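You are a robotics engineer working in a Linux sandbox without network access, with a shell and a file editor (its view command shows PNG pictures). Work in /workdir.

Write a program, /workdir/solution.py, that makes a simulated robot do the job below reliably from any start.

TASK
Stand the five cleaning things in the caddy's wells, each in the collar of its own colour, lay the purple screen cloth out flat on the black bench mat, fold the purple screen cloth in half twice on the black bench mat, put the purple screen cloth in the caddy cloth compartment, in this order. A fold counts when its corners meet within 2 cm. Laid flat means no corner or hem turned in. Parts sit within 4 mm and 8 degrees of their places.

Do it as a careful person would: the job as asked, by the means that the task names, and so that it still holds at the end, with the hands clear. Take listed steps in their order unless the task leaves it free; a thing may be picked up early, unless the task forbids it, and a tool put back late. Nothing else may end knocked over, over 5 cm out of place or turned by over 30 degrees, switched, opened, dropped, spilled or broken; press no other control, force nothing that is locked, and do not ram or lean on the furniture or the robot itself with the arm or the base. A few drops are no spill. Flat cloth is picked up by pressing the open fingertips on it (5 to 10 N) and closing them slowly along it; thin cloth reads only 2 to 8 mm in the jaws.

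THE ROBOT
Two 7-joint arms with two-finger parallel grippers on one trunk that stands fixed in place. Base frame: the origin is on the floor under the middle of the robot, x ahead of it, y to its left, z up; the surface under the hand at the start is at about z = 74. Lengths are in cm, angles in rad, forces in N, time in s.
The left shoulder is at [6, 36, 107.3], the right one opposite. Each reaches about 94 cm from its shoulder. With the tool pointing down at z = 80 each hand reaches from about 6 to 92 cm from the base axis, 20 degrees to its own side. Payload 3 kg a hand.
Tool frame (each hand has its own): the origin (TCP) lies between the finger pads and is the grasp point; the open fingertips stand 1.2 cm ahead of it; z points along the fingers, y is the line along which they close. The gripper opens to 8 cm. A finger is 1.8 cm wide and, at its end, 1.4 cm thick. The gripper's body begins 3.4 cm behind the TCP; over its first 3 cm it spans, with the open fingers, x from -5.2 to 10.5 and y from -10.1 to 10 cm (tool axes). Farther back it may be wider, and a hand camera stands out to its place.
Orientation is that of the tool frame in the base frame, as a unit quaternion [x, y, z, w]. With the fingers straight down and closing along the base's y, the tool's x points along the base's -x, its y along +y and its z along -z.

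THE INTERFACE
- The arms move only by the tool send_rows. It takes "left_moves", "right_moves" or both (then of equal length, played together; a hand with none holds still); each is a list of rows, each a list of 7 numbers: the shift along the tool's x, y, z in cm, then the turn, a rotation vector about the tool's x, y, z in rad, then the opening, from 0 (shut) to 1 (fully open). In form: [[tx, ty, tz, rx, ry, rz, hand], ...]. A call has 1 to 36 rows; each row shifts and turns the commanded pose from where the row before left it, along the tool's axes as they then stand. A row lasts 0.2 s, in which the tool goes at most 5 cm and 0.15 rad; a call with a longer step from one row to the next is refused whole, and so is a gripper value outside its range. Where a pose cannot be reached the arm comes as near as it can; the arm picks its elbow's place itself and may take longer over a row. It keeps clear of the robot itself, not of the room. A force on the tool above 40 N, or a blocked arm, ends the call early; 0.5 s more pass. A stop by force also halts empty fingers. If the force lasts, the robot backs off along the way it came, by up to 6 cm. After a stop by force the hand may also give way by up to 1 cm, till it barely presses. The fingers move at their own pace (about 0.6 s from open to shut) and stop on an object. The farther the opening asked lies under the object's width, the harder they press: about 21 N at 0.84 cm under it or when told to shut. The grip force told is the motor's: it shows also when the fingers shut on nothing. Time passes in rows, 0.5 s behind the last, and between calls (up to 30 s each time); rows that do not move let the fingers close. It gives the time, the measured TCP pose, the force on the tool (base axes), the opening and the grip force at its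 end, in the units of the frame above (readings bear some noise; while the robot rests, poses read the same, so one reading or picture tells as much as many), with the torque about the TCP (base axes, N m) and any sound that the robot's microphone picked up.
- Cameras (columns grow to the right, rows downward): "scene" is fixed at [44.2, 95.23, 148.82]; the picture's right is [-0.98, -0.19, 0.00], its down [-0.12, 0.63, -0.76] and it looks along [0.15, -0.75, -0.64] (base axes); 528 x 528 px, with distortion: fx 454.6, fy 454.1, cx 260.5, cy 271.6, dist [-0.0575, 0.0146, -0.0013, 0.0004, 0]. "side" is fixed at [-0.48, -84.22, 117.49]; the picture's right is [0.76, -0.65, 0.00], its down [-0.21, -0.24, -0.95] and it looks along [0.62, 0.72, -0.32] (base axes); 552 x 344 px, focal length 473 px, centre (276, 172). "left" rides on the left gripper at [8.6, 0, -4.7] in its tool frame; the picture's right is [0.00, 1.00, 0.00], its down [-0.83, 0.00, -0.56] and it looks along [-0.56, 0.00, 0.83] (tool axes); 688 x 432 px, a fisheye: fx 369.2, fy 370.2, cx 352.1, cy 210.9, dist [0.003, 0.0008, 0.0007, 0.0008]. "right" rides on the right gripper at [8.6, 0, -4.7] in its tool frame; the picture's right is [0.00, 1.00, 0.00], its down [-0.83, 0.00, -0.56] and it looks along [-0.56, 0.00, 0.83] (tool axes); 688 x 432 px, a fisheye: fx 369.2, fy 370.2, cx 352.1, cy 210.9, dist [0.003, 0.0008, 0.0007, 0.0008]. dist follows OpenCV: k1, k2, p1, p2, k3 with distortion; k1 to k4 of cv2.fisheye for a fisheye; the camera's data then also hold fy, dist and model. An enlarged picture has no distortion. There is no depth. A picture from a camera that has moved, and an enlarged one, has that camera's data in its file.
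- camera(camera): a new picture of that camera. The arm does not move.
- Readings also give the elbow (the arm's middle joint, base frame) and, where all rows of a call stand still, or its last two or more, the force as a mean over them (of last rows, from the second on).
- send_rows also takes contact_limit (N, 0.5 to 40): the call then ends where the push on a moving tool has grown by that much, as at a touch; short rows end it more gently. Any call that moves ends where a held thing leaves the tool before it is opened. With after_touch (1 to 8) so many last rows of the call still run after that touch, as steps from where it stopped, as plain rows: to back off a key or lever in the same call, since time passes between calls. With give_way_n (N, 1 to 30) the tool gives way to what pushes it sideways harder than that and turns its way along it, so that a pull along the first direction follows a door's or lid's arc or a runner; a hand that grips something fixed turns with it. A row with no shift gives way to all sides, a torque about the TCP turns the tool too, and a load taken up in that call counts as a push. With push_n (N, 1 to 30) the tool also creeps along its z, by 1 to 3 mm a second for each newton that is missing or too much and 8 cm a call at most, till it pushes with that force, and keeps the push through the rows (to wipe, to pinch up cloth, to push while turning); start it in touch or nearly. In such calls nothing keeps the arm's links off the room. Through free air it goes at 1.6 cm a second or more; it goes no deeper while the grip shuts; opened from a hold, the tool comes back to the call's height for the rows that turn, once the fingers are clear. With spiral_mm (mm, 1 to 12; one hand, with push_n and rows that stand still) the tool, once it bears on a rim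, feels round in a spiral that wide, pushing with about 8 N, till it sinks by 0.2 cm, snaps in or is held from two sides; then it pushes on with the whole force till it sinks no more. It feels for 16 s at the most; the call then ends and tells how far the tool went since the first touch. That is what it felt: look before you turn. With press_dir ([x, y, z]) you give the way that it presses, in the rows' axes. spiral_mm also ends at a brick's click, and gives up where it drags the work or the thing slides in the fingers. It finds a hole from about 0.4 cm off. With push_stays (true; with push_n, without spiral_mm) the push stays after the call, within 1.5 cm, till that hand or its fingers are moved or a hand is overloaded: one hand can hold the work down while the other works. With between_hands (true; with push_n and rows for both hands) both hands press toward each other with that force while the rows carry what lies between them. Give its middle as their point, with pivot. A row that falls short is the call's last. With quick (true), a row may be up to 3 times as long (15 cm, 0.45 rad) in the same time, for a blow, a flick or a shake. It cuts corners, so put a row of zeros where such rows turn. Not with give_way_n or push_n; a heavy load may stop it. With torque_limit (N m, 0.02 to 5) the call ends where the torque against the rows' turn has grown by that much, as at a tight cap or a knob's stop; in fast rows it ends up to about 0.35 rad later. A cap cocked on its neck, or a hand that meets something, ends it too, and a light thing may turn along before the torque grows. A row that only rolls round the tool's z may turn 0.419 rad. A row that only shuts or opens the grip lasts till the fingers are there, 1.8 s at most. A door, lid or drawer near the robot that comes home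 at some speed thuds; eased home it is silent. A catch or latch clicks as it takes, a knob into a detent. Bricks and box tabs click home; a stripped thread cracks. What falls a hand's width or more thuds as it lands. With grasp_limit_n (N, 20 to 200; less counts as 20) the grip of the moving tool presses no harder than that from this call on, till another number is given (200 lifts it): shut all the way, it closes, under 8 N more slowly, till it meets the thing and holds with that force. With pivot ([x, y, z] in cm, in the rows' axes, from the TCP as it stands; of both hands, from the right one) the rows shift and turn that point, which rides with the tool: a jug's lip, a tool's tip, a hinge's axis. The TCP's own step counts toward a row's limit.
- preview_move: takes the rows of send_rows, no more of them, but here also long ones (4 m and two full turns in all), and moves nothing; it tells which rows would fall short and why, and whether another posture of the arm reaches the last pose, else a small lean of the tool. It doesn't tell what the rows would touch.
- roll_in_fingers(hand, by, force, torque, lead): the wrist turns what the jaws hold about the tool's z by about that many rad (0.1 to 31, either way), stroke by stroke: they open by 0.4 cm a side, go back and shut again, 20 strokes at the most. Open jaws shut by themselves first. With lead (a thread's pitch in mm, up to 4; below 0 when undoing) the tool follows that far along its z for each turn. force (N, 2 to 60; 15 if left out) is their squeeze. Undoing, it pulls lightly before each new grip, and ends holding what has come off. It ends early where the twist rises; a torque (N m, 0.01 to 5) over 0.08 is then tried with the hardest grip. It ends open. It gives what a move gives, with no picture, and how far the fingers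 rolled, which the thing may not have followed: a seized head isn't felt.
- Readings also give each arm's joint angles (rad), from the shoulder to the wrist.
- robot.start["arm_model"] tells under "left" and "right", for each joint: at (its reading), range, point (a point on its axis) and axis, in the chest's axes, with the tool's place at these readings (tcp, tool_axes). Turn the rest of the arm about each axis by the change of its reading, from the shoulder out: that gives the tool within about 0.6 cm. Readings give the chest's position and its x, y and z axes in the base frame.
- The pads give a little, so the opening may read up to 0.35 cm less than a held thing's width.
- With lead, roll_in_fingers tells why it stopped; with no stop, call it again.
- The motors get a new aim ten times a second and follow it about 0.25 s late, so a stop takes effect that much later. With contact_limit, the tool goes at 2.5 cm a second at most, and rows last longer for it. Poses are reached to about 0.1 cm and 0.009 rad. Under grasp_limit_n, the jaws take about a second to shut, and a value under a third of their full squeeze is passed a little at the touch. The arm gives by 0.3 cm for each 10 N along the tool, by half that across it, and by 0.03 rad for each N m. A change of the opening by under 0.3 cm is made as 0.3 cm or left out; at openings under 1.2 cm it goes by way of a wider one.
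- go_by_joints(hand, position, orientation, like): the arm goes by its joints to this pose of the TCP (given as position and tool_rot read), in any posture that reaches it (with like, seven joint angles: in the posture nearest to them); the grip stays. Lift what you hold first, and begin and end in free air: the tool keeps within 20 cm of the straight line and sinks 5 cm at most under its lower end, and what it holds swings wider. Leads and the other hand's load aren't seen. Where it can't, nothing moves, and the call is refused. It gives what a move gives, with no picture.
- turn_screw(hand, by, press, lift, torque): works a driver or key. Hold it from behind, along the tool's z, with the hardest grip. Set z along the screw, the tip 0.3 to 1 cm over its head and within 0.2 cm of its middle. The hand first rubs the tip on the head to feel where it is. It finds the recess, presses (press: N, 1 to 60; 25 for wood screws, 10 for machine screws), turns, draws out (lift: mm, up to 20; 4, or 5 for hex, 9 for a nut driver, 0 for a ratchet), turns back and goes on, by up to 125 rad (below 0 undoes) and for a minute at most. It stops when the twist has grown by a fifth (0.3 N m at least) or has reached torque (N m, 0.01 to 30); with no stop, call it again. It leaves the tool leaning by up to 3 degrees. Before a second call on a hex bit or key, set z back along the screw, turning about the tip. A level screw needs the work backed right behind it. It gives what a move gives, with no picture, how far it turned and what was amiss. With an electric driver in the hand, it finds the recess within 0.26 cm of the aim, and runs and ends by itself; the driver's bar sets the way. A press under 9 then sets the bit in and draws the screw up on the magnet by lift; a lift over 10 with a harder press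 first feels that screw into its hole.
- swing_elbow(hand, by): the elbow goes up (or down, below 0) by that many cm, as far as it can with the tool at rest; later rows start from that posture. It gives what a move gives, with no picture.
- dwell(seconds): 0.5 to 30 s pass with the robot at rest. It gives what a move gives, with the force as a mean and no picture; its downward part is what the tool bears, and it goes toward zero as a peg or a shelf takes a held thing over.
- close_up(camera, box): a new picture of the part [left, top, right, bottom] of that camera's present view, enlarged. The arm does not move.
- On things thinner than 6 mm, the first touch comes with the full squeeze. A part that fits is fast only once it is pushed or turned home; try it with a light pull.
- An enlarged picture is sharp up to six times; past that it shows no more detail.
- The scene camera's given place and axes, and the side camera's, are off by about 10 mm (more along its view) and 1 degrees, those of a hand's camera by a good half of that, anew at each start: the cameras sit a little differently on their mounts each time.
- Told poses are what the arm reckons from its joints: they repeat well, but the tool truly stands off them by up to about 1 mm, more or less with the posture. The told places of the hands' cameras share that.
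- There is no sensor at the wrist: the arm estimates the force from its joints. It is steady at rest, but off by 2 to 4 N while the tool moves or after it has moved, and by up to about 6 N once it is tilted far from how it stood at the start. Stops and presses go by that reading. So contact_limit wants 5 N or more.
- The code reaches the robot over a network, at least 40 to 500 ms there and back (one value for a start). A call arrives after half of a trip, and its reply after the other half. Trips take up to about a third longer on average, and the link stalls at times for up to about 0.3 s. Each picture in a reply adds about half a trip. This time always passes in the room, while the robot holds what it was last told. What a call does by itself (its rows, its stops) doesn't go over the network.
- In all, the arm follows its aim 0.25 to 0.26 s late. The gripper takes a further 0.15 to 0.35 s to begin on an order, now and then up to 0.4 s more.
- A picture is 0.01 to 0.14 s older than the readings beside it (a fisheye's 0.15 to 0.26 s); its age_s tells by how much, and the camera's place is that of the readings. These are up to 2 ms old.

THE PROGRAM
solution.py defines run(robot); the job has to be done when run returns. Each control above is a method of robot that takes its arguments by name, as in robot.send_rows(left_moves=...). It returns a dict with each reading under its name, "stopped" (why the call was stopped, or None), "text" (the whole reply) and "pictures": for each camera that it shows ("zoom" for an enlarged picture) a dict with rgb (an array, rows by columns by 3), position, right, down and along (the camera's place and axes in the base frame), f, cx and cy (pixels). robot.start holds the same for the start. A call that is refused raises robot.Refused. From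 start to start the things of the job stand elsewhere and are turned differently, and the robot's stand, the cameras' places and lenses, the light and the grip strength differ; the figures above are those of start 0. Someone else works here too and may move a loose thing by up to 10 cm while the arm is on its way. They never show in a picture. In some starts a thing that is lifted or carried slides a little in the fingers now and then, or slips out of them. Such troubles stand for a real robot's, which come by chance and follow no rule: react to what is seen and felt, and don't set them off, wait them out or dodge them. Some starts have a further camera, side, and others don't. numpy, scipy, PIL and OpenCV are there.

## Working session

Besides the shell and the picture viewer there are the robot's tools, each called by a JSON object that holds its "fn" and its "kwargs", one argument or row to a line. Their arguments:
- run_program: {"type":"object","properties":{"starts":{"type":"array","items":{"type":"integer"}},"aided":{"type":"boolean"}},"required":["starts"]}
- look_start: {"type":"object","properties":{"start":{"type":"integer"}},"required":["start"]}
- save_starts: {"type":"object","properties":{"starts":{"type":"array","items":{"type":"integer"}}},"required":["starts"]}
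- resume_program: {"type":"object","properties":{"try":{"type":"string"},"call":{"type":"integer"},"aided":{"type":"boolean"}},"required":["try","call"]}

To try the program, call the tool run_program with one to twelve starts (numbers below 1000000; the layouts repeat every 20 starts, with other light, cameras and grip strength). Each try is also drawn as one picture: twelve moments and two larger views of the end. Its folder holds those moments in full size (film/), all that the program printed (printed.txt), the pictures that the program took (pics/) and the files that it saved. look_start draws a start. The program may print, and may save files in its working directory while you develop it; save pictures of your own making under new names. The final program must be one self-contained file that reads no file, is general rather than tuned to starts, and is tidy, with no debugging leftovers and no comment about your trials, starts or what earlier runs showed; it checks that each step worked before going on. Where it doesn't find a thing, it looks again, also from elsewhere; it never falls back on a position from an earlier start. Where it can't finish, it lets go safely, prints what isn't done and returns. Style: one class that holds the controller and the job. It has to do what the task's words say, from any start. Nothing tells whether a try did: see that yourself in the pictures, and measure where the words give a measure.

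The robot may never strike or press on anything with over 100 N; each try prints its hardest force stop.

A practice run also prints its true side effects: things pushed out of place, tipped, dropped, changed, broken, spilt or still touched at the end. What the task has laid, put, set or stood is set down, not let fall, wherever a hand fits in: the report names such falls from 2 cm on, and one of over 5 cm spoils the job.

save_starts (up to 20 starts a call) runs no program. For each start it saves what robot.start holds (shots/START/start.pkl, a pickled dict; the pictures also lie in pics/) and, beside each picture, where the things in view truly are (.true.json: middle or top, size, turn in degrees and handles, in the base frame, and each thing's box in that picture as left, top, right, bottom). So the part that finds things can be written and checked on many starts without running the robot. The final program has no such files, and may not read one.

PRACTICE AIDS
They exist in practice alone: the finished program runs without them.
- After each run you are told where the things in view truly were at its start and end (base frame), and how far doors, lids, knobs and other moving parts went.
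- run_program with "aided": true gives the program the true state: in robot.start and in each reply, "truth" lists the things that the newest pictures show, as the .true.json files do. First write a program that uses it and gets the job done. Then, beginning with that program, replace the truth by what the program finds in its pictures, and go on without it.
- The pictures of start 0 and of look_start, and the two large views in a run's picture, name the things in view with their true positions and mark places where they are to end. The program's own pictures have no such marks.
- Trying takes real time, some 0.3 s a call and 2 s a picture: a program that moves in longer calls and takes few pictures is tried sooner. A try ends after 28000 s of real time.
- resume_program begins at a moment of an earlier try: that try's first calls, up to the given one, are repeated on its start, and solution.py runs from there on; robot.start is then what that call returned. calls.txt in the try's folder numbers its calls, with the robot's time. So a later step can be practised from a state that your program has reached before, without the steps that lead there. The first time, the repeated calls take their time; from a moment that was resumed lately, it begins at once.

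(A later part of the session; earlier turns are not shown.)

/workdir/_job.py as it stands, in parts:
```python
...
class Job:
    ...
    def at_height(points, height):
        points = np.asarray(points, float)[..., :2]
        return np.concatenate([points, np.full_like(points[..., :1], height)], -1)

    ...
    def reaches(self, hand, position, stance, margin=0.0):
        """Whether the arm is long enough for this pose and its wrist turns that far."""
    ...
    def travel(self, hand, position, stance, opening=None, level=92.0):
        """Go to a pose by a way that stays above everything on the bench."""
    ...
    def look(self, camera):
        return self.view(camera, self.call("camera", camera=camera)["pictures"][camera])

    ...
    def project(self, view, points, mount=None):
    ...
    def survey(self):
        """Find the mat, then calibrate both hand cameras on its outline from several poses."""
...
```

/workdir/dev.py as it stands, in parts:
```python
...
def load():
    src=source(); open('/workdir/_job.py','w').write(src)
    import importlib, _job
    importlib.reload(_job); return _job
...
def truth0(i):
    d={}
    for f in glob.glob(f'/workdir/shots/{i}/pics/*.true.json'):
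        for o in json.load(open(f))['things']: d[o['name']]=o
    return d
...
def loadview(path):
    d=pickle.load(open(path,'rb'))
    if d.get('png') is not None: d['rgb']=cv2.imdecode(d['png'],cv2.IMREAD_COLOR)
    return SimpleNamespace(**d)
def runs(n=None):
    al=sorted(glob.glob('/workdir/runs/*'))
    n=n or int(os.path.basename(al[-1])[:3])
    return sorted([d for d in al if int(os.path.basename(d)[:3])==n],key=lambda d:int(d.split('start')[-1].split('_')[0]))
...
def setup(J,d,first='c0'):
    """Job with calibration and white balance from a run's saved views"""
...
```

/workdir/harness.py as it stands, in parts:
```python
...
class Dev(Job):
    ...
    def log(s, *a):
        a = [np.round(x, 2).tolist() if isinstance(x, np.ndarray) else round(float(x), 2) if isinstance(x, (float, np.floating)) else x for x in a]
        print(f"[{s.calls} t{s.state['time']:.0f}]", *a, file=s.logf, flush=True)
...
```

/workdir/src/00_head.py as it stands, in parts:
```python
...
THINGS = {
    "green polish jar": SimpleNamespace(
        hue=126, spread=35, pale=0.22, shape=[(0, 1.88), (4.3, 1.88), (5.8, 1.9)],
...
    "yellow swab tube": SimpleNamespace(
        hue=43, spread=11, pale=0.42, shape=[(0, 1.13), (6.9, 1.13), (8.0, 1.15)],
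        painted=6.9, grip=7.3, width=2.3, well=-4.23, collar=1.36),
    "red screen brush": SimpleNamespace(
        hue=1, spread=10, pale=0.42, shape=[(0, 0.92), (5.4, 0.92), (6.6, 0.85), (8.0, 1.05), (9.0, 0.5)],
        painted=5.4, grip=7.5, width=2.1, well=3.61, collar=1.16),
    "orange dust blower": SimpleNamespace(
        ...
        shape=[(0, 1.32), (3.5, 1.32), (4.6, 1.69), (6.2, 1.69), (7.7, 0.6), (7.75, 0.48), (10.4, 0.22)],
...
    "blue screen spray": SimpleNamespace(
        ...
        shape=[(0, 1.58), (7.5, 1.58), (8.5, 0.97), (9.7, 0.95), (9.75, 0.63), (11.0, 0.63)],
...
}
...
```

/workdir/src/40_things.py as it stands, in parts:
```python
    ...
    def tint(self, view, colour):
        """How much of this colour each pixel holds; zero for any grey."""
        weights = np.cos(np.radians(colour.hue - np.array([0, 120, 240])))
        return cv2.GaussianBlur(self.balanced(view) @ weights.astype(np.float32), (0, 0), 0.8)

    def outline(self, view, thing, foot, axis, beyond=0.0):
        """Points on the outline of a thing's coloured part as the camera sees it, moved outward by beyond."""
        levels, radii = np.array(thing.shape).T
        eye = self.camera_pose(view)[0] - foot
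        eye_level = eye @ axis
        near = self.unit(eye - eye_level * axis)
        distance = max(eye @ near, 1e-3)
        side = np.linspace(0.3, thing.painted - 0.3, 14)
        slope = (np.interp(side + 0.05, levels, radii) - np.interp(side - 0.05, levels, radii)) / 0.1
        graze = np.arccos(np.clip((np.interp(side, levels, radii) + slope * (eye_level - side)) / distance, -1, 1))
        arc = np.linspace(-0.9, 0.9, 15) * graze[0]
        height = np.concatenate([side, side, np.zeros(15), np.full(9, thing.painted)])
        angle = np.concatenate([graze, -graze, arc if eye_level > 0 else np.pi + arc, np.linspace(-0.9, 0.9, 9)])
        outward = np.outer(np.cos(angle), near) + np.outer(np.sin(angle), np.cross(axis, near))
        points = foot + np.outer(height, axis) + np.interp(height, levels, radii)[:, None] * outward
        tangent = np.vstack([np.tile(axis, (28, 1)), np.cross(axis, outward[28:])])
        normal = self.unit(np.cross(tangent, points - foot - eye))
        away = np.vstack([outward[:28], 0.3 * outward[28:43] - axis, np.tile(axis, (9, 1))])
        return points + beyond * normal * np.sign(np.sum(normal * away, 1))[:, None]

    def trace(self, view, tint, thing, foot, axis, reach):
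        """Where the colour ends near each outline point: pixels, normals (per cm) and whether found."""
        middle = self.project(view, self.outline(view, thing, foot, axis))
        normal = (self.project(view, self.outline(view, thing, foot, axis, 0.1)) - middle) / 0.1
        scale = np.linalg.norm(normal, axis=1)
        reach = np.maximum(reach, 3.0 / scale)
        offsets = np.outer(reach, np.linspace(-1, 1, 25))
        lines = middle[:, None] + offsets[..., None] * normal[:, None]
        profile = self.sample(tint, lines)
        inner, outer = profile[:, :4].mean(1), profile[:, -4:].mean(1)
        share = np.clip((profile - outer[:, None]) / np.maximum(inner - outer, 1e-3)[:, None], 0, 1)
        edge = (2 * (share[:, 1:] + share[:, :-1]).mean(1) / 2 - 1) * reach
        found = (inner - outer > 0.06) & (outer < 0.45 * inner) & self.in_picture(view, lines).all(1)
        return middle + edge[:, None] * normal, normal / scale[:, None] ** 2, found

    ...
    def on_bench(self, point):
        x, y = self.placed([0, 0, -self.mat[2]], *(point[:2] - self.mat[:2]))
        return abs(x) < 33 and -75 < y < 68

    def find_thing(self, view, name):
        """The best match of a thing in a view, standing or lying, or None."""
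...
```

View /workdir/v/a.png

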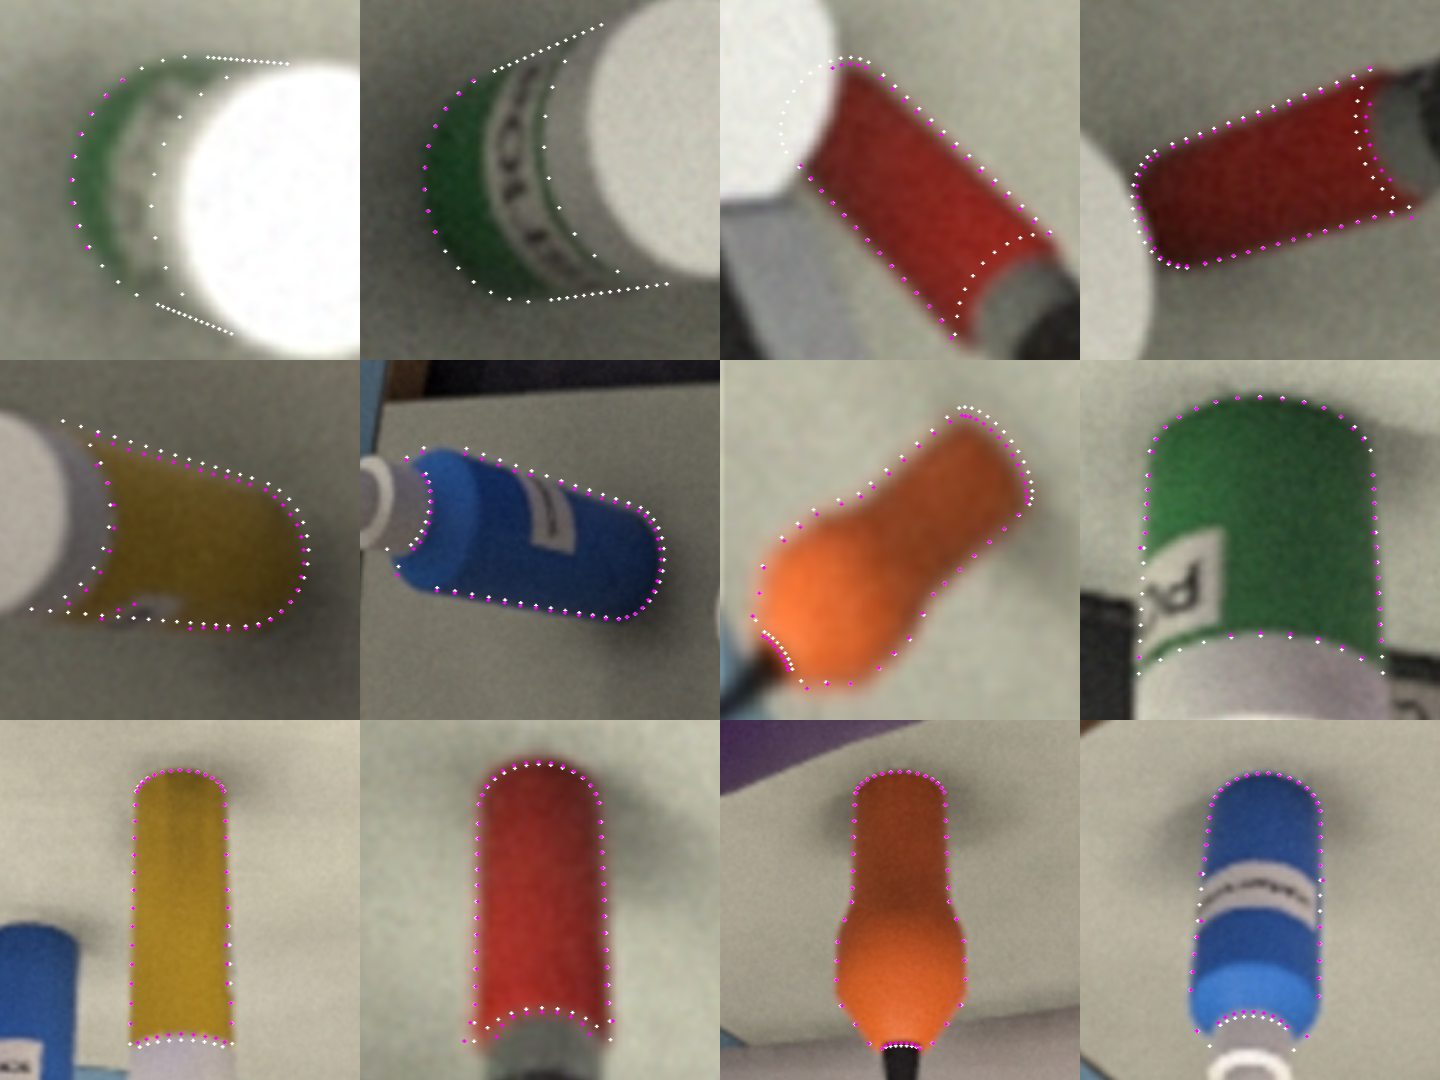

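```bash
cd /workdir; cat > exp1.py <<'EOF'
def run(robot):
    j = Dev(robot)
    j.survey(); j.log(j.mat)
    for name in THINGS:
        c = np.array([t for t in robot.start['truth'] if name == t['name']][0]['centre'])
        h = 'left' if c[1] > 0 else 'right'
        for k, yaw in enumerate((45, -45)):
            pitch = 0 if j.reaches(h, [c[0], c[1], 88], (yaw, 0)) else 15
            p = j.at_height(c, 88)
            if not j.reaches(h, p, (yaw, pitch)): continue
            j.travel(h, p, (yaw, pitch)); j.look(h, name[:3] + str(k))
EOF
python3 dev.py exp1.py
```

```text
(no output)
```

{"fn": "run_program", "kwargs": {
  "starts": [0,5,8,17],
  "aided": true
}}

```text
start 0: the program ran to its end; ended at 52 s after 35 calls; force stops 0; side effects: none; picture: runs/008_start0/film.png
truly, at the start (base frame, cm): blue screen spray middle [46.2, -47.1, 79.5], turned -112.0 degrees; red screen brush middle [45.6, 38.8, 78.5], turned -114.0 degrees; green polish jar middle [47.3, 32.2, 76.9], turned 23.0 degrees; yellow swab tube middle [47.9, -37.4, 78.0], turned 66.0 degrees; orange dust blower middle [80.0, -42.7, 79.2], turned -68.0 degrees; purple screen cloth middle [64.8, -40.8, 76.1], its own corners [[56.8, -34.7, 76.5], [64.1, -39.6, 74.1], [70.8, -41.8, 74.1], [63.9, -32.5, 74.1]], 19% lying open; black bench mat top [66.5, -4.0, 74.0], turned -90.0 degrees; caddy cloth compartment top [62.6, 38.5, 74.5], turned 90.0 degrees; screen care caddy middle [65.2, 38.5, 75.5], turned -90.0 degrees
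truly, at the end (base frame, cm): blue screen spray middle [46.2, -47.1, 79.5], turned -112.0 degrees; red screen brush middle [45.6, 38.8, 78.5], turned -114.0 degrees; green polish jar middle [47.3, 32.2, 76.9], turned 23.0 degrees; yellow swab tube middle [47.9, -37.4, 78.0], turned 66.0 degrees; orange dust blower middle [80.0, -42.7, 79.2], turned -68.0 degrees; purple screen cloth middle [64.8, -40.8, 76.1], its own corners [[56.8, -34.7, 76.5], [64.1, -39.6, 74.1], [70.8, -41.8, 74.1], [63.9, -32.5, 74.1]], 19% lying open; black bench mat top [66.5, -4.0, 74.0], turned -90.0 degrees; caddy cloth compartment top [62.6, 38.5, 74.5], turned 90.0 degrees; screen care caddy middle [65.2, 38.5, 75.5], turned -90.0 degrees; grey replacement remote middle [53.7, 60.5, 74.9], turned 2.0 degrees; green signal board middle [58.2, -79.0, 76.3], turned 0.0 degrees; red tape gun middle [61.0, 71.1, 76.9], turned 0.0 degrees; brown supply board middle [58.2, -88.0, 76.8], turned 0.0 degrees; caddy leaflet middle [89.5, 47.3, 87.3], turned -91.0 degrees

start 5: the program ran to its end; ended at 42 s after 31 calls; force stops 0; side effects: none; picture: runs/008_start5/film.png
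truly, at the start (base frame, cm): blue screen spray middle [42.6, -49.8, 79.5], turned 140.0 degrees; red screen brush middle [40.3, 33.4, 78.5], turned -108.0 degrees; green polish jar middle [41.0, 24.0, 76.9], turned 14.0 degrees; yellow swab tube middle [48.1, -45.1, 78.0], turned -30.0 degrees; orange dust blower middle [79.8, -52.2, 79.2], turned -153.0 degrees; purple screen cloth middle [58.5, -49.2, 75.9], its own corners [[55.4, -37.4, 77.5], [58.3, -46.9, 74.1], [64.1, -52.7, 74.2], [60.7, -40.8, 75.2]], 23% lying open; black bench mat top [61.5, -9.0, 74.0], turned -90.0 degrees; caddy cloth compartment top [57.6, 33.5, 74.5], turned 90.0 degrees; screen care caddy middle [60.2, 33.5, 75.5], turned -90.0 degrees
truly, at the end (base frame, cm): blue screen spray middle [42.6, -49.8, 79.5], turned 140.0 degrees; red screen brush middle [40.3, 33.4, 78.5], turned -108.0 degrees; green polish jar middle [41.0, 24.0, 76.9], turned 14.0 degrees; yellow swab tube middle [48.1, -45.1, 78.0], turned -30.0 degrees; orange dust blower middle [79.8, -52.2, 79.2], turned -153.0 degrees; purple screen cloth middle [58.5, -49.2, 75.9], its own corners [[55.4, -37.4, 77.5], [58.3, -46.9, 74.1], [64.1, -52.7, 74.2], [60.7, -40.8, 75.2]], 23% lying open; black bench mat top [61.5, -9.0, 74.0], turned -90.0 degrees; caddy cloth compartment top [57.6, 33.5, 74.5], turned 90.0 degrees; screen care caddy middle [60.2, 33.5, 75.5], turned -90.0 degrees; grey replacement remote middle [48.7, 55.5, 74.9], turned 2.0 degrees; green signal board middle [53.2, -84.0, 76.3], turned 0.0 degrees

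start 8: the program ran to its end; ended at 48 s after 35 calls; force stops 0; side effects: none; picture: runs/008_start8/film.png
truly, at the start (base frame, cm): blue screen spray middle [45.0, -40.4, 79.5], turned 75.0 degrees; red screen brush middle [44.3, 36.8, 78.5], turned -84.0 degrees; green polish jar middle [48.6, 53.1, 76.9], turned 142.0 degrees; yellow swab tube middle [40.5, -45.1, 78.0], turned 85.0 degrees; orange dust blower middle [71.6, -41.3, 79.2], turned 130.0 degrees; purple screen cloth middle [60.8, -41.1, 76.2], its own corners [[52.2, -34.9, 76.1], [59.9, -39.4, 74.1], [68.0, -42.3, 74.1], [59.4, -32.7, 74.7]], 20% lying open; black bench mat top [61.5, -4.0, 74.0], turned -90.0 degrees; caddy cloth compartment top [57.6, 38.5, 74.5], turned 90.0 degrees; screen care caddy middle [60.2, 38.5, 75.5], turned -90.0 degrees
truly, at the end (base frame, cm): blue screen spray middle [45.0, -40.4, 79.5], turned 75.0 degrees; red screen brush middle [44.3, 36.8, 78.5], turned -84.0 degrees; green polish jar middle [48.6, 53.1, 76.9], turned 142.0 degrees; yellow swab tube middle [40.5, -45.1, 78.0], turned 85.0 degrees; orange dust blower middle [71.6, -41.3, 79.2], turned 130.0 degrees; purple screen cloth middle [60.8, -41.1, 76.2], its own corners [[52.2, -34.9, 76.1], [59.9, -39.4, 74.1], [68.0, -42.3, 74.1], [59.4, -32.7, 74.7]], 20% lying open; black bench mat top [61.5, -4.0, 74.0], turned -90.0 degrees; caddy cloth compartment top [57.6, 38.5, 74.5], turned 90.0 degrees; screen care caddy middle [60.2, 38.5, 75.5], turned -90.0 degrees; grey replacement remote middle [48.7, 60.5, 74.9], turned 2.0 degrees; red tape gun middle [56.0, 71.1, 76.9], turned 0.0 degrees; caddy leaflet middle [84.4, 38.3, 87.3], turned -90.0 degrees; green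 signal board middle [53.2, -79.0, 76.3], turned 0.0 degrees
truly, parts that move: brown carton back bottom flap turns from 90 (shut) to 0 (open) degrees: 0 at the start, 0 to 0 on the way, 0 at the end; brown carton back wall turns from 90 (shut) to 0 (open) degrees: 178 at the start, 178 to 178 on the way, 178 at the end; brown carton back top flap turns from 90 (shut) to 0 (open) degrees: 0 at the start, 0 to 0 on the way, 0 at the end; brown carton right bottom flap turns from 90 (shut) to 0 (open) degrees: -0 at the start, -0 to -0 on the way, -0 at the end; brown carton right wall turns from 90 (shut) to 0 (open) degrees: 2 at the start, 2 to 2 on the way, 2 at the end

start 17: the program ran to its end; ended at 46 s after 31 calls; force stops 0; side effects: none; picture: runs/008_start17/film.png
truly, at the start (base frame, cm): blue screen spray middle [41.1, -38.7, 79.5], turned 53.0 degrees; red screen brush middle [41.9, 37.4, 78.5], turned -89.0 degrees; green polish jar middle [39.4, 31.1, 76.9], turned -62.0 degrees; yellow swab tube middle [41.1, -47.2, 78.0], turned -172.0 degrees; orange dust blower middle [81.7, -39.7, 79.2], turned -12.0 degrees; purple screen cloth middle [56.3, -45.0, 75.9], its own corners [[49.5, -35.9, 75.9], [56.8, -44.1, 74.1], [61.6, -49.5, 74.1], [59.2, -34.7, 74.1]], 24% lying open; black bench mat top [61.5, -4.0, 74.0], turned -90.0 degrees; caddy cloth compartment top [57.6, 38.5, 74.5], turned 90.0 degrees; screen care caddy middle [60.2, 38.5, 75.5], turned -90.0 degrees; caddy leaflet middle [84.5, 48.4, 87.3], turned -90.0 degrees
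truly, at the end (base frame, cm): blue screen spray middle [41.1, -38.7, 79.5], turned 53.0 degrees; red screen brush middle [41.9, 37.4, 78.5], turned -89.0 degrees; green polish jar middle [39.4, 31.1, 76.9], turned -62.0 degrees; yellow swab tube middle [41.1, -47.2, 78.0], turned -172.0 degrees; orange dust blower middle [81.7, -39.7, 79.2], turned -12.0 degrees; purple screen cloth middle [56.3, -45.0, 75.9], its own corners [[49.5, -35.9, 75.9], [56.8, -44.1, 74.1], [61.6, -49.5, 74.1], [59.2, -34.7, 74.1]], 24% lying open; black bench mat top [61.5, -4.0, 74.0], turned -90.0 degrees; caddy cloth compartment top [57.6, 38.5, 74.5], turned 90.0 degrees; screen care caddy middle [60.2, 38.5, 75.5], turned -90.0 degrees; grey replacement remote middle [48.7, 60.5, 74.9], turned 2.0 degrees; red tape gun middle [56.0, 71.1, 76.9], turned 0.0 degrees; caddy leaflet middle [84.5, 48.4, 87.3], turned -90.0 degrees; green signal board middle [53.2, -79.0, 76.3], turned 0.0 degrees
```

```bash
cd /workdir; python3 - <<'EOF'
s=open('src/40_things.py').read()
a=s.index("        side = np.linspace(0.3"); b=s.index("        outward = np.outer(np.cos(angle)")
s=s[:a]+'''        side = np.linspace(0.4, thing.painted - 0.4 - thing.label[1] + thing.label[0], 14)
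        side = side + (side > thing.label[0]) * (thing.label[1] - thing.label[0])
        slope = (np.interp(side + 0.05, levels, radii) - np.interp(side - 0.05, levels, radii)) / 0.1
        graze = np.arccos(np.clip((np.interp(side, levels, radii) + slope * (eye_level - side)) / distance, -0.9, 0.9))
        arc = np.linspace(-0.9, 0.9, 15) * graze[0]
        height = np.concatenate([side, side, np.full(15, thing.heel), np.full(9, thing.painted)])
        angle = np.concatenate([graze, -graze, arc if eye_level > 0 else np.pi + arc, np.linspace(-0.9, 0.9, 9)])
'''+s[b:]
s=s.replace("scale = np.linalg.norm(normal, axis=1)","scale = np.maximum(np.linalg.norm(normal, axis=1), 1.0)")
s=s.replace("abs(x) < 33 and -75 < y < 68","abs(x) < 33 and -57 < y < 68")
open('src/40_things.py','w').write(s)
s=open('src/00_head.py').read()
s=s.replace("painted=4.3,","heel=0.12, label=(1.6, 3.9), painted=4.3,").replace("painted=6.9,","heel=0.12, label=(3.5, 5.7), painted=6.8,").replace("painted=5.4,","heel=0.12, label=(0, 0), painted=5.6,").replace("painted=7.7,","heel=0.12, label=(0, 0), painted=7.7,").replace("painted=8.5,","heel=0.12, label=(3.2, 5.5), painted=8.5,")
s=s.replace("(5.4, 0.92), (6.6, 0.85)","(5.3, 0.92), (5.6, 0.82), (6.6, 0.82)")
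open('src/00_head.py','w').write(s)
EOF
cat > t1.py <<'EOF'
from dev import *
from scipy.optimize import least_squares
import copy
J=load(); np.set_printoptions(suppress=True,precision=2,linewidth=200)
for name,th in J.THINGS.items():
  for d in runs(8):
    i=int(d.split('start')[-1]); j=setup(J,d); T=truth0(i)[name]['centre']
    fs=[f'{d}/{name[:3]}{k}.pkl' for k in (0,1)]
    if not all(map(os.path.exists,fs)): continue
    vs=[loadview(f) for f in fs]; f=[j.find_thing(v,name) for v in vs]
    if not all(f): print(name,i,'miss',f); continue
    def mk(x):
        t=copy.copy(th); t.heel=x[2]; t.painted=x[3]; t.shape=[(h,r+x[4]) for h,r in th.shape]; return t
    x=np.r_[(f[0].foot+f[1].foot)[:2]/2,th.heel,th.painted,0]; x0=x.copy()
    for it in range(3):
        tr=[j.trace(v,j.tint(v,th),mk(x),np.r_[x[:2],74],J.UP,0.25) for v in vs]
        x=least_squares(lambda x:np.concatenate([0.01*(x-x0)]+[np.sum((j.project(v,j.outline(v,mk(x),np.r_[x[:2],74],J.UP))-p)*n,1)[ok] for v,(p,n,ok) in zip(vs,tr)]),x,loss='cauchy',f_scale=0.04).x
    print(name[:3],i,[round(float(a.score),2) for a in f],f[0].foot[:2]-T[:2],f[1].foot[:2]-T[:2],'joint',x[:2]-T[:2],x[2:])
EOF
python3 t1.py
```

```text
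gre 0 [0.55, 0.77] [ 0.03 -0.04] [ 0.04 -0.06] joint [ 0.02 -0.05] [ 0.12  4.34 -0.01]
gre 5 [0.57, 0.87] [0.05 0.06] [ 0.09 -0.02] joint [0.02 0.01] [ 0.3   4.47 -0.  ]
gre 8 [0.99, 0.62] [0.05 0.03] [-0.02 -0.  ] joint [-0.03 -0.06] [ 0.24  4.43 -0.05]
yel 0 [0.97, 0.99] [0.11 0.01] [ 0.11 -0.05] joint [ 0.08 -0.02] [ 0.21  6.82 -0.01]
yel 5 [0.92, 0.98] [-0.09 -0.14] [-0.02 -0.03] joint [ 0.   -0.08] [-0.03  6.71  0.01]
yel 8 [0.98, 0.98] [0.07 0.05] [0.07 0.02] joint [0.05 0.03] [ 0.16  6.79 -0.01]
yel 17 [0.98, 0.91] [-0.04 -0.02] [-0.05 -0.12] joint [-0.09 -0.07] [ 0.26  6.88 -0.01]
red 0 [1.06, 1.06] [0.15 0.09] [ 0.09 -0.02] joint [0.06 0.02] [ 0.29  5.79 -0.  ]
red 8 [1.07, 1.07] [ 0.06 -0.02] [-0.05 -0.07] joint [-0.02 -0.07] [0.2  5.66 0.01]
red 17 [1.07, 1.07] [ 0.01 -0.07] [-0.  -0.1] joint [-0.01 -0.09] [0.16 5.69 0.01]
ora 0 [1.03, 1.03] [ 0.08 -0.02] [ 0.08 -0.07] joint [ 0.07 -0.04] [0.17 7.7  0.  ]
ora 5 [1.02, 1.01] [-0.03 -0.06] [-0.03  0.07] joint [0.03 0.  ] [-0.    7.71  0.04]
ora 8 [0.99, 0.98] [-0.03 -0.03] [-0.03 -0.02] joint [-0.03 -0.03] [0.11 7.7  0.01]
ora 17 [0.99, 0.98] [-0.05  0.01] [-0.05 -0.01] joint [-0.05  0.  ] [0.12 7.7  0.  ]
blu 0 [1.0, 1.0] [0.1  0.01] [ 0.08 -0.08] joint [ 0.05 -0.04] [ 0.28  8.5  -0.02]
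blu 5 [1.03, 0.99] [-0.03 -0.06] [-0.03  0.01] joint [ 0.01 -0.03] [0.03 8.45 0.  ]
blu 8 [1.01, 1.03] [0.03 0.05] [-0.03  0.08] joint [0.02 0.06] [ 0.09  8.44 -0.01]
blu 17 [0.98, 1.02] [ 0.06 -0.05] [-0.   -0.07] joint [ 0.01 -0.07] [ 0.17  8.49 -0.01]
```

```bash
cd /workdir && ls && wc -l src/*.py && cat src/00_head.py src/10_geom.py src/20_motion.py
```

```text
_job.py
base.py
dev.py
exp1.py
harness.py
pics
runs
shots
solution.py
src
start0
t1.py
tools.py
v
   64 src/00_head.py
   40 src/10_geom.py
  104 src/20_motion.py
  172 src/30_camera.py
  173 src/40_things.py
  553 total
"""Stock the screen-care caddy: five things into their wells, then spread, fold and stow the cloth."""
from types import SimpleNamespace

import cv2
import numpy as np
from scipy import ndimage
from scipy.optimize import least_squares
from scipy.spatial.transform import Rotation

HANDS = ("left", "right")
SIDE = {"left": 1.0, "right": -1.0}
UP = np.array([0.0, 0.0, 1.0])
BENCH = 74.0                      # height of the bench top
TIP = 1.2                         # fingertips ahead of the TCP
MAT = np.array([45.5, 58.0])      # depth and width of the bench mat
EDGES = ((0, -1), (0, 1), (1, -1), (1, 1))

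COLLAR_TOP = 77.1
WELL_FLOOR = 74.5
WELL_ROW = 9.85                   # from the caddy's middle to its row of wells
CADDY = np.array([25.6, 20.0])

# The five things, in the order in which the hand still fits in between them. hue and spread are
# in degrees; shape lists (height, radius) from the foot up and is coloured up to `painted`; grip
# is the height at which the thing is held and width its width there; well is the place of its
# well along the row and collar the radius of its collar.
THINGS = {
    "green polish jar": SimpleNamespace(
        hue=126, spread=35, pale=0.22, shape=[(0, 1.88), (4.3, 1.88), (5.8, 1.9)],
        heel=0.12, label=(1.6, 3.9), painted=4.3, grip=4.9, width=3.8, well=-0.17, collar=2.06),
    "yellow swab tube": SimpleNamespace(
        hue=43, spread=11, pale=0.42, shape=[(0, 1.13), (6.9, 1.13), (8.0, 1.15)],
        heel=0.12, label=(3.5, 5.7), painted=6.8, grip=7.3, width=2.3, well=-4.23, collar=1.36),
    "red screen brush": SimpleNamespace(
        hue=1, spread=10, pale=0.42, shape=[(0, 0.92), (5.3, 0.92), (5.6, 0.82), (6.6, 0.82), (8.0, 1.05), (9.0, 0.5)],
        heel=0.12, label=(0, 0), painted=5.6, grip=7.5, width=2.1, well=3.61, collar=1.16),
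    "orange dust blower": SimpleNamespace(
        hue=19, spread=8, pale=0.45,
        shape=[(0, 1.32), (3.5, 1.32), (4.6, 1.69), (6.2, 1.69), (7.7, 0.6), (7.75, 0.48), (10.4, 0.22)],
        heel=0.12, label=(0, 0), painted=7.7, grip=9.0, width=0.9, well=-7.76, collar=1.6),
    "blue screen spray": SimpleNamespace(
        hue=221, spread=11, pale=0.45,
        shape=[(0, 1.58), (7.5, 1.58), (8.5, 0.97), (9.7, 0.95), (9.75, 0.63), (11.0, 0.63)],
        heel=0.12, label=(3.2, 5.5), painted=8.5, grip=9.7, width=1.9, well=7.39, collar=1.8),
}
PURPLE = SimpleNamespace(hue=279, spread=28, pale=0.2)

Unfinished = RuntimeError           # raised where a step cannot be completed


class Job:
    """The arm controller, the vision and the steps of the job."""

    def __init__(self, robot):
        self.robot = robot
        self.state = dict(robot.start)
        self.opening = {h: min(1.0, self.state[h + "_grip_width"] / 8) for h in HANDS}
        self.mount = {h: np.zeros(6) for h in HANDS}
        self.balance = {h: np.ones(3) for h in HANDS}
        self.mat = None
        self.caddy = None
        self.seen = {}
        self.heap = np.zeros((0, 2))

    # ------------------------------------------------------------------ geometry

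    @staticmethod
    def unit(v):
        v = np.asarray(v, float)
        return v / np.maximum(np.linalg.norm(v, axis=-1, keepdims=True), 1e-9)

    @staticmethod
    def heading(degrees):
        return np.array([np.cos(np.radians(degrees)), np.sin(np.radians(degrees))])

    @staticmethod
    def bearing(v):
        return float(np.degrees(np.arctan2(v[1], v[0])))

    @staticmethod
    def wrap(degrees, period=360.0):
        return (degrees + period / 2) % period - period / 2

    @staticmethod
    def tool(yaw=0.0, pitch=0.0, roll=0.0):
        """Tool axes for a stance. At zero the fingers point down and close along y, with the camera
        on the robot's side; pitch leans the fingers away from the camera, roll leans them along y."""
        turn = Rotation.from_euler("ZYX", [yaw, -pitch, roll], degrees=True).as_matrix()
        return turn @ np.diag([-1.0, 1.0, -1.0])

    @classmethod
    def placed(cls, frame, x, y):
        """Base coordinates of a point given in a level frame (x, y, turn in degrees)."""
        along = cls.heading(frame[2])
        return np.asarray(frame[:2]) + np.multiply.outer(x, along) + np.multiply.outer(y, [-along[1], along[0]])

    def on_mat(self, x, y):
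        return self.placed(self.mat, x, y)

    @staticmethod
    def at_height(points, height):
        points = np.asarray(points, float)[..., :2]
        return np.concatenate([points, np.full_like(points[..., :1], height)], -1)

    # ------------------------------------------------------------------ arms

    def call(self, name, **arguments):
        reply = getattr(self.robot, name)(**arguments)
        self.state.update(reply)
        return reply

    def position(self, hand):
        return np.array(self.state[hand + "_position"], float)

    def orientation(self, hand):
        return Rotation.from_quat(self.state[hand + "_tool_rot"]).as_matrix()

    def width(self, hand):
        return float(self.state[hand + "_grip_width"])

    def force(self, hand):
        return np.array(self.state[hand + "_wrist_force"], float)

    def azimuth(self, hand, position):
        return self.bearing(np.asarray(position)[:2] - self.shoulder(hand)[:2])

    def shoulder(self, hand):
        return np.array(self.robot.start["chest position"]) + self.robot.start["arm_model"][hand]["point"][0]

    def stance(self, hand):
        """The tool's (yaw, pitch, roll), with the yaw counted as far as the wrist is wound."""
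        axes = self.orientation(hand) @ np.diag([-1.0, 1.0, -1.0])
        yaw, pitch, roll = Rotation.from_matrix(axes).as_euler("ZYX", degrees=True)
        wound = self.azimuth(hand, self.position(hand)) + SIDE[hand] * np.degrees(self.state[hand + "_joint angles"][6])
        return np.array([wound + self.wrap(yaw - wound), -pitch, roll])

    def reaches(self, hand, position, stance, margin=0.0):
        """Whether the arm is long enough for this pose and its wrist turns that far."""
        along = self.tool(*stance)[:, 2]
        flange = np.asarray(position) - 20.7 * along - self.shoulder(hand)
        ahead = flange @ along
        stretch = np.hypot(ahead, np.linalg.norm(flange - ahead * along) - 8.8)
        wound = SIDE[hand] * (stance[0] - self.azimuth(hand, position))
        return 26 < stretch < 70.6 - margin and -195 < wound < 105

    def rows(self, step, turn, paths):
        """Rows for waypoints (position, stance, opening); None or a missing item keeps the former value."""
        now = {h: (self.position(h), self.stance(h), self.opening[h]) for h in paths}
        rows = {h: [] for h in paths}
        for k in range(max(len(path) for path in paths.values())):
            goal, count = {}, 1
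            for h, path in paths.items():
                position, stance, opening = (*path[min(k, len(path) - 1)], None, None)[:3]
                goal[h] = (now[h][0] if position is None else np.array(position, float),
                           now[h][1] if stance is None else np.array([*stance, 0.0, 0.0][:3]),
                           now[h][2] if opening is None else float(np.clip(opening, 0, 1)))
                swing = np.abs(goal[h][1] - now[h][1])
                needed = max(np.linalg.norm(goal[h][0] - now[h][0]) / step, np.hypot(swing[1], swing[0] + swing[2]) / turn)
                count = max(count, int(np.ceil(needed - 1e-6)))
            for h in paths:
                axes = [self.tool(*stance) for stance in np.linspace(now[h][1], goal[h][1], count + 1)]
                for before, after in zip(axes, axes[1:]):
                    shift = before.T @ (goal[h][0] - now[h][0]) / count
                    spin = Rotation.from_matrix(before.T @ after).as_rotvec()
                    rows[h].append([*shift.tolist(), *spin.tolist(), goal[h][2]])
            now = goal
        return rows

    def move(self, step=4.0, turn=8.0, rest=0, options=None, **paths):
        """Lead one or both hands through waypoints; returns why the arm stopped early, or None."""
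        rows = self.rows(step, turn, paths)
        return self.send({h: r + [[0.0] * 6 + r[-1][6:]] * rest for h, r in rows.items()}, **(options or {}))

    def send(self, rows, **options):
        for first in range(0, len(next(iter(rows.values()))), 36):
            part = {h + "_moves": r[first:first + 36] for h, r in rows.items()}
            stopped = self.call("send_rows", **part, **options)["stopped"]
            for h in rows:
                self.opening[h] = part[h + "_moves"][-1][6]
            if stopped:
                return stopped
        return None

    def go(self, hand, position, stance=None, opening=None, **how):
        return self.move(**{hand: [(position, stance, opening)]}, **how)

    def settle(self, hand, position, stance):
        """Close the last millimetres to a pose."""
        for _ in range(3):
            off = Rotation.from_matrix(self.orientation(hand).T @ self.tool(*stance)).magnitude()
            if np.linalg.norm(self.position(hand) - position) < 0.07 and off < 0.012:
                return
            self.go(hand, position, stance, step=1.0)

    def travel(self, hand, position, stance, opening=None, level=92.0):
        """Go to a pose by a way that stays above everything on the bench."""
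        here = self.position(hand)
        level = max(min(here[2], position[2]), min(level, max(here[2], position[2])), 89.0)
        path = [(self.at_height(here, level),)] if here[2] < level - 0.5 else []
        path += [(self.at_height(position, max(level, position[2])), stance, opening)]
        path += [(position,)] if position[2] < level - 1e-6 else []
        return self.move(rest=1, **{hand: path})

    def park(self, hand):
        place = np.array([self.mat[0] - 22, SIDE[hand] * 38, 104.0])
        if np.linalg.norm(self.position(hand) - place) > 2:
            self.travel(hand, place, (0, 0), 1.0)
```

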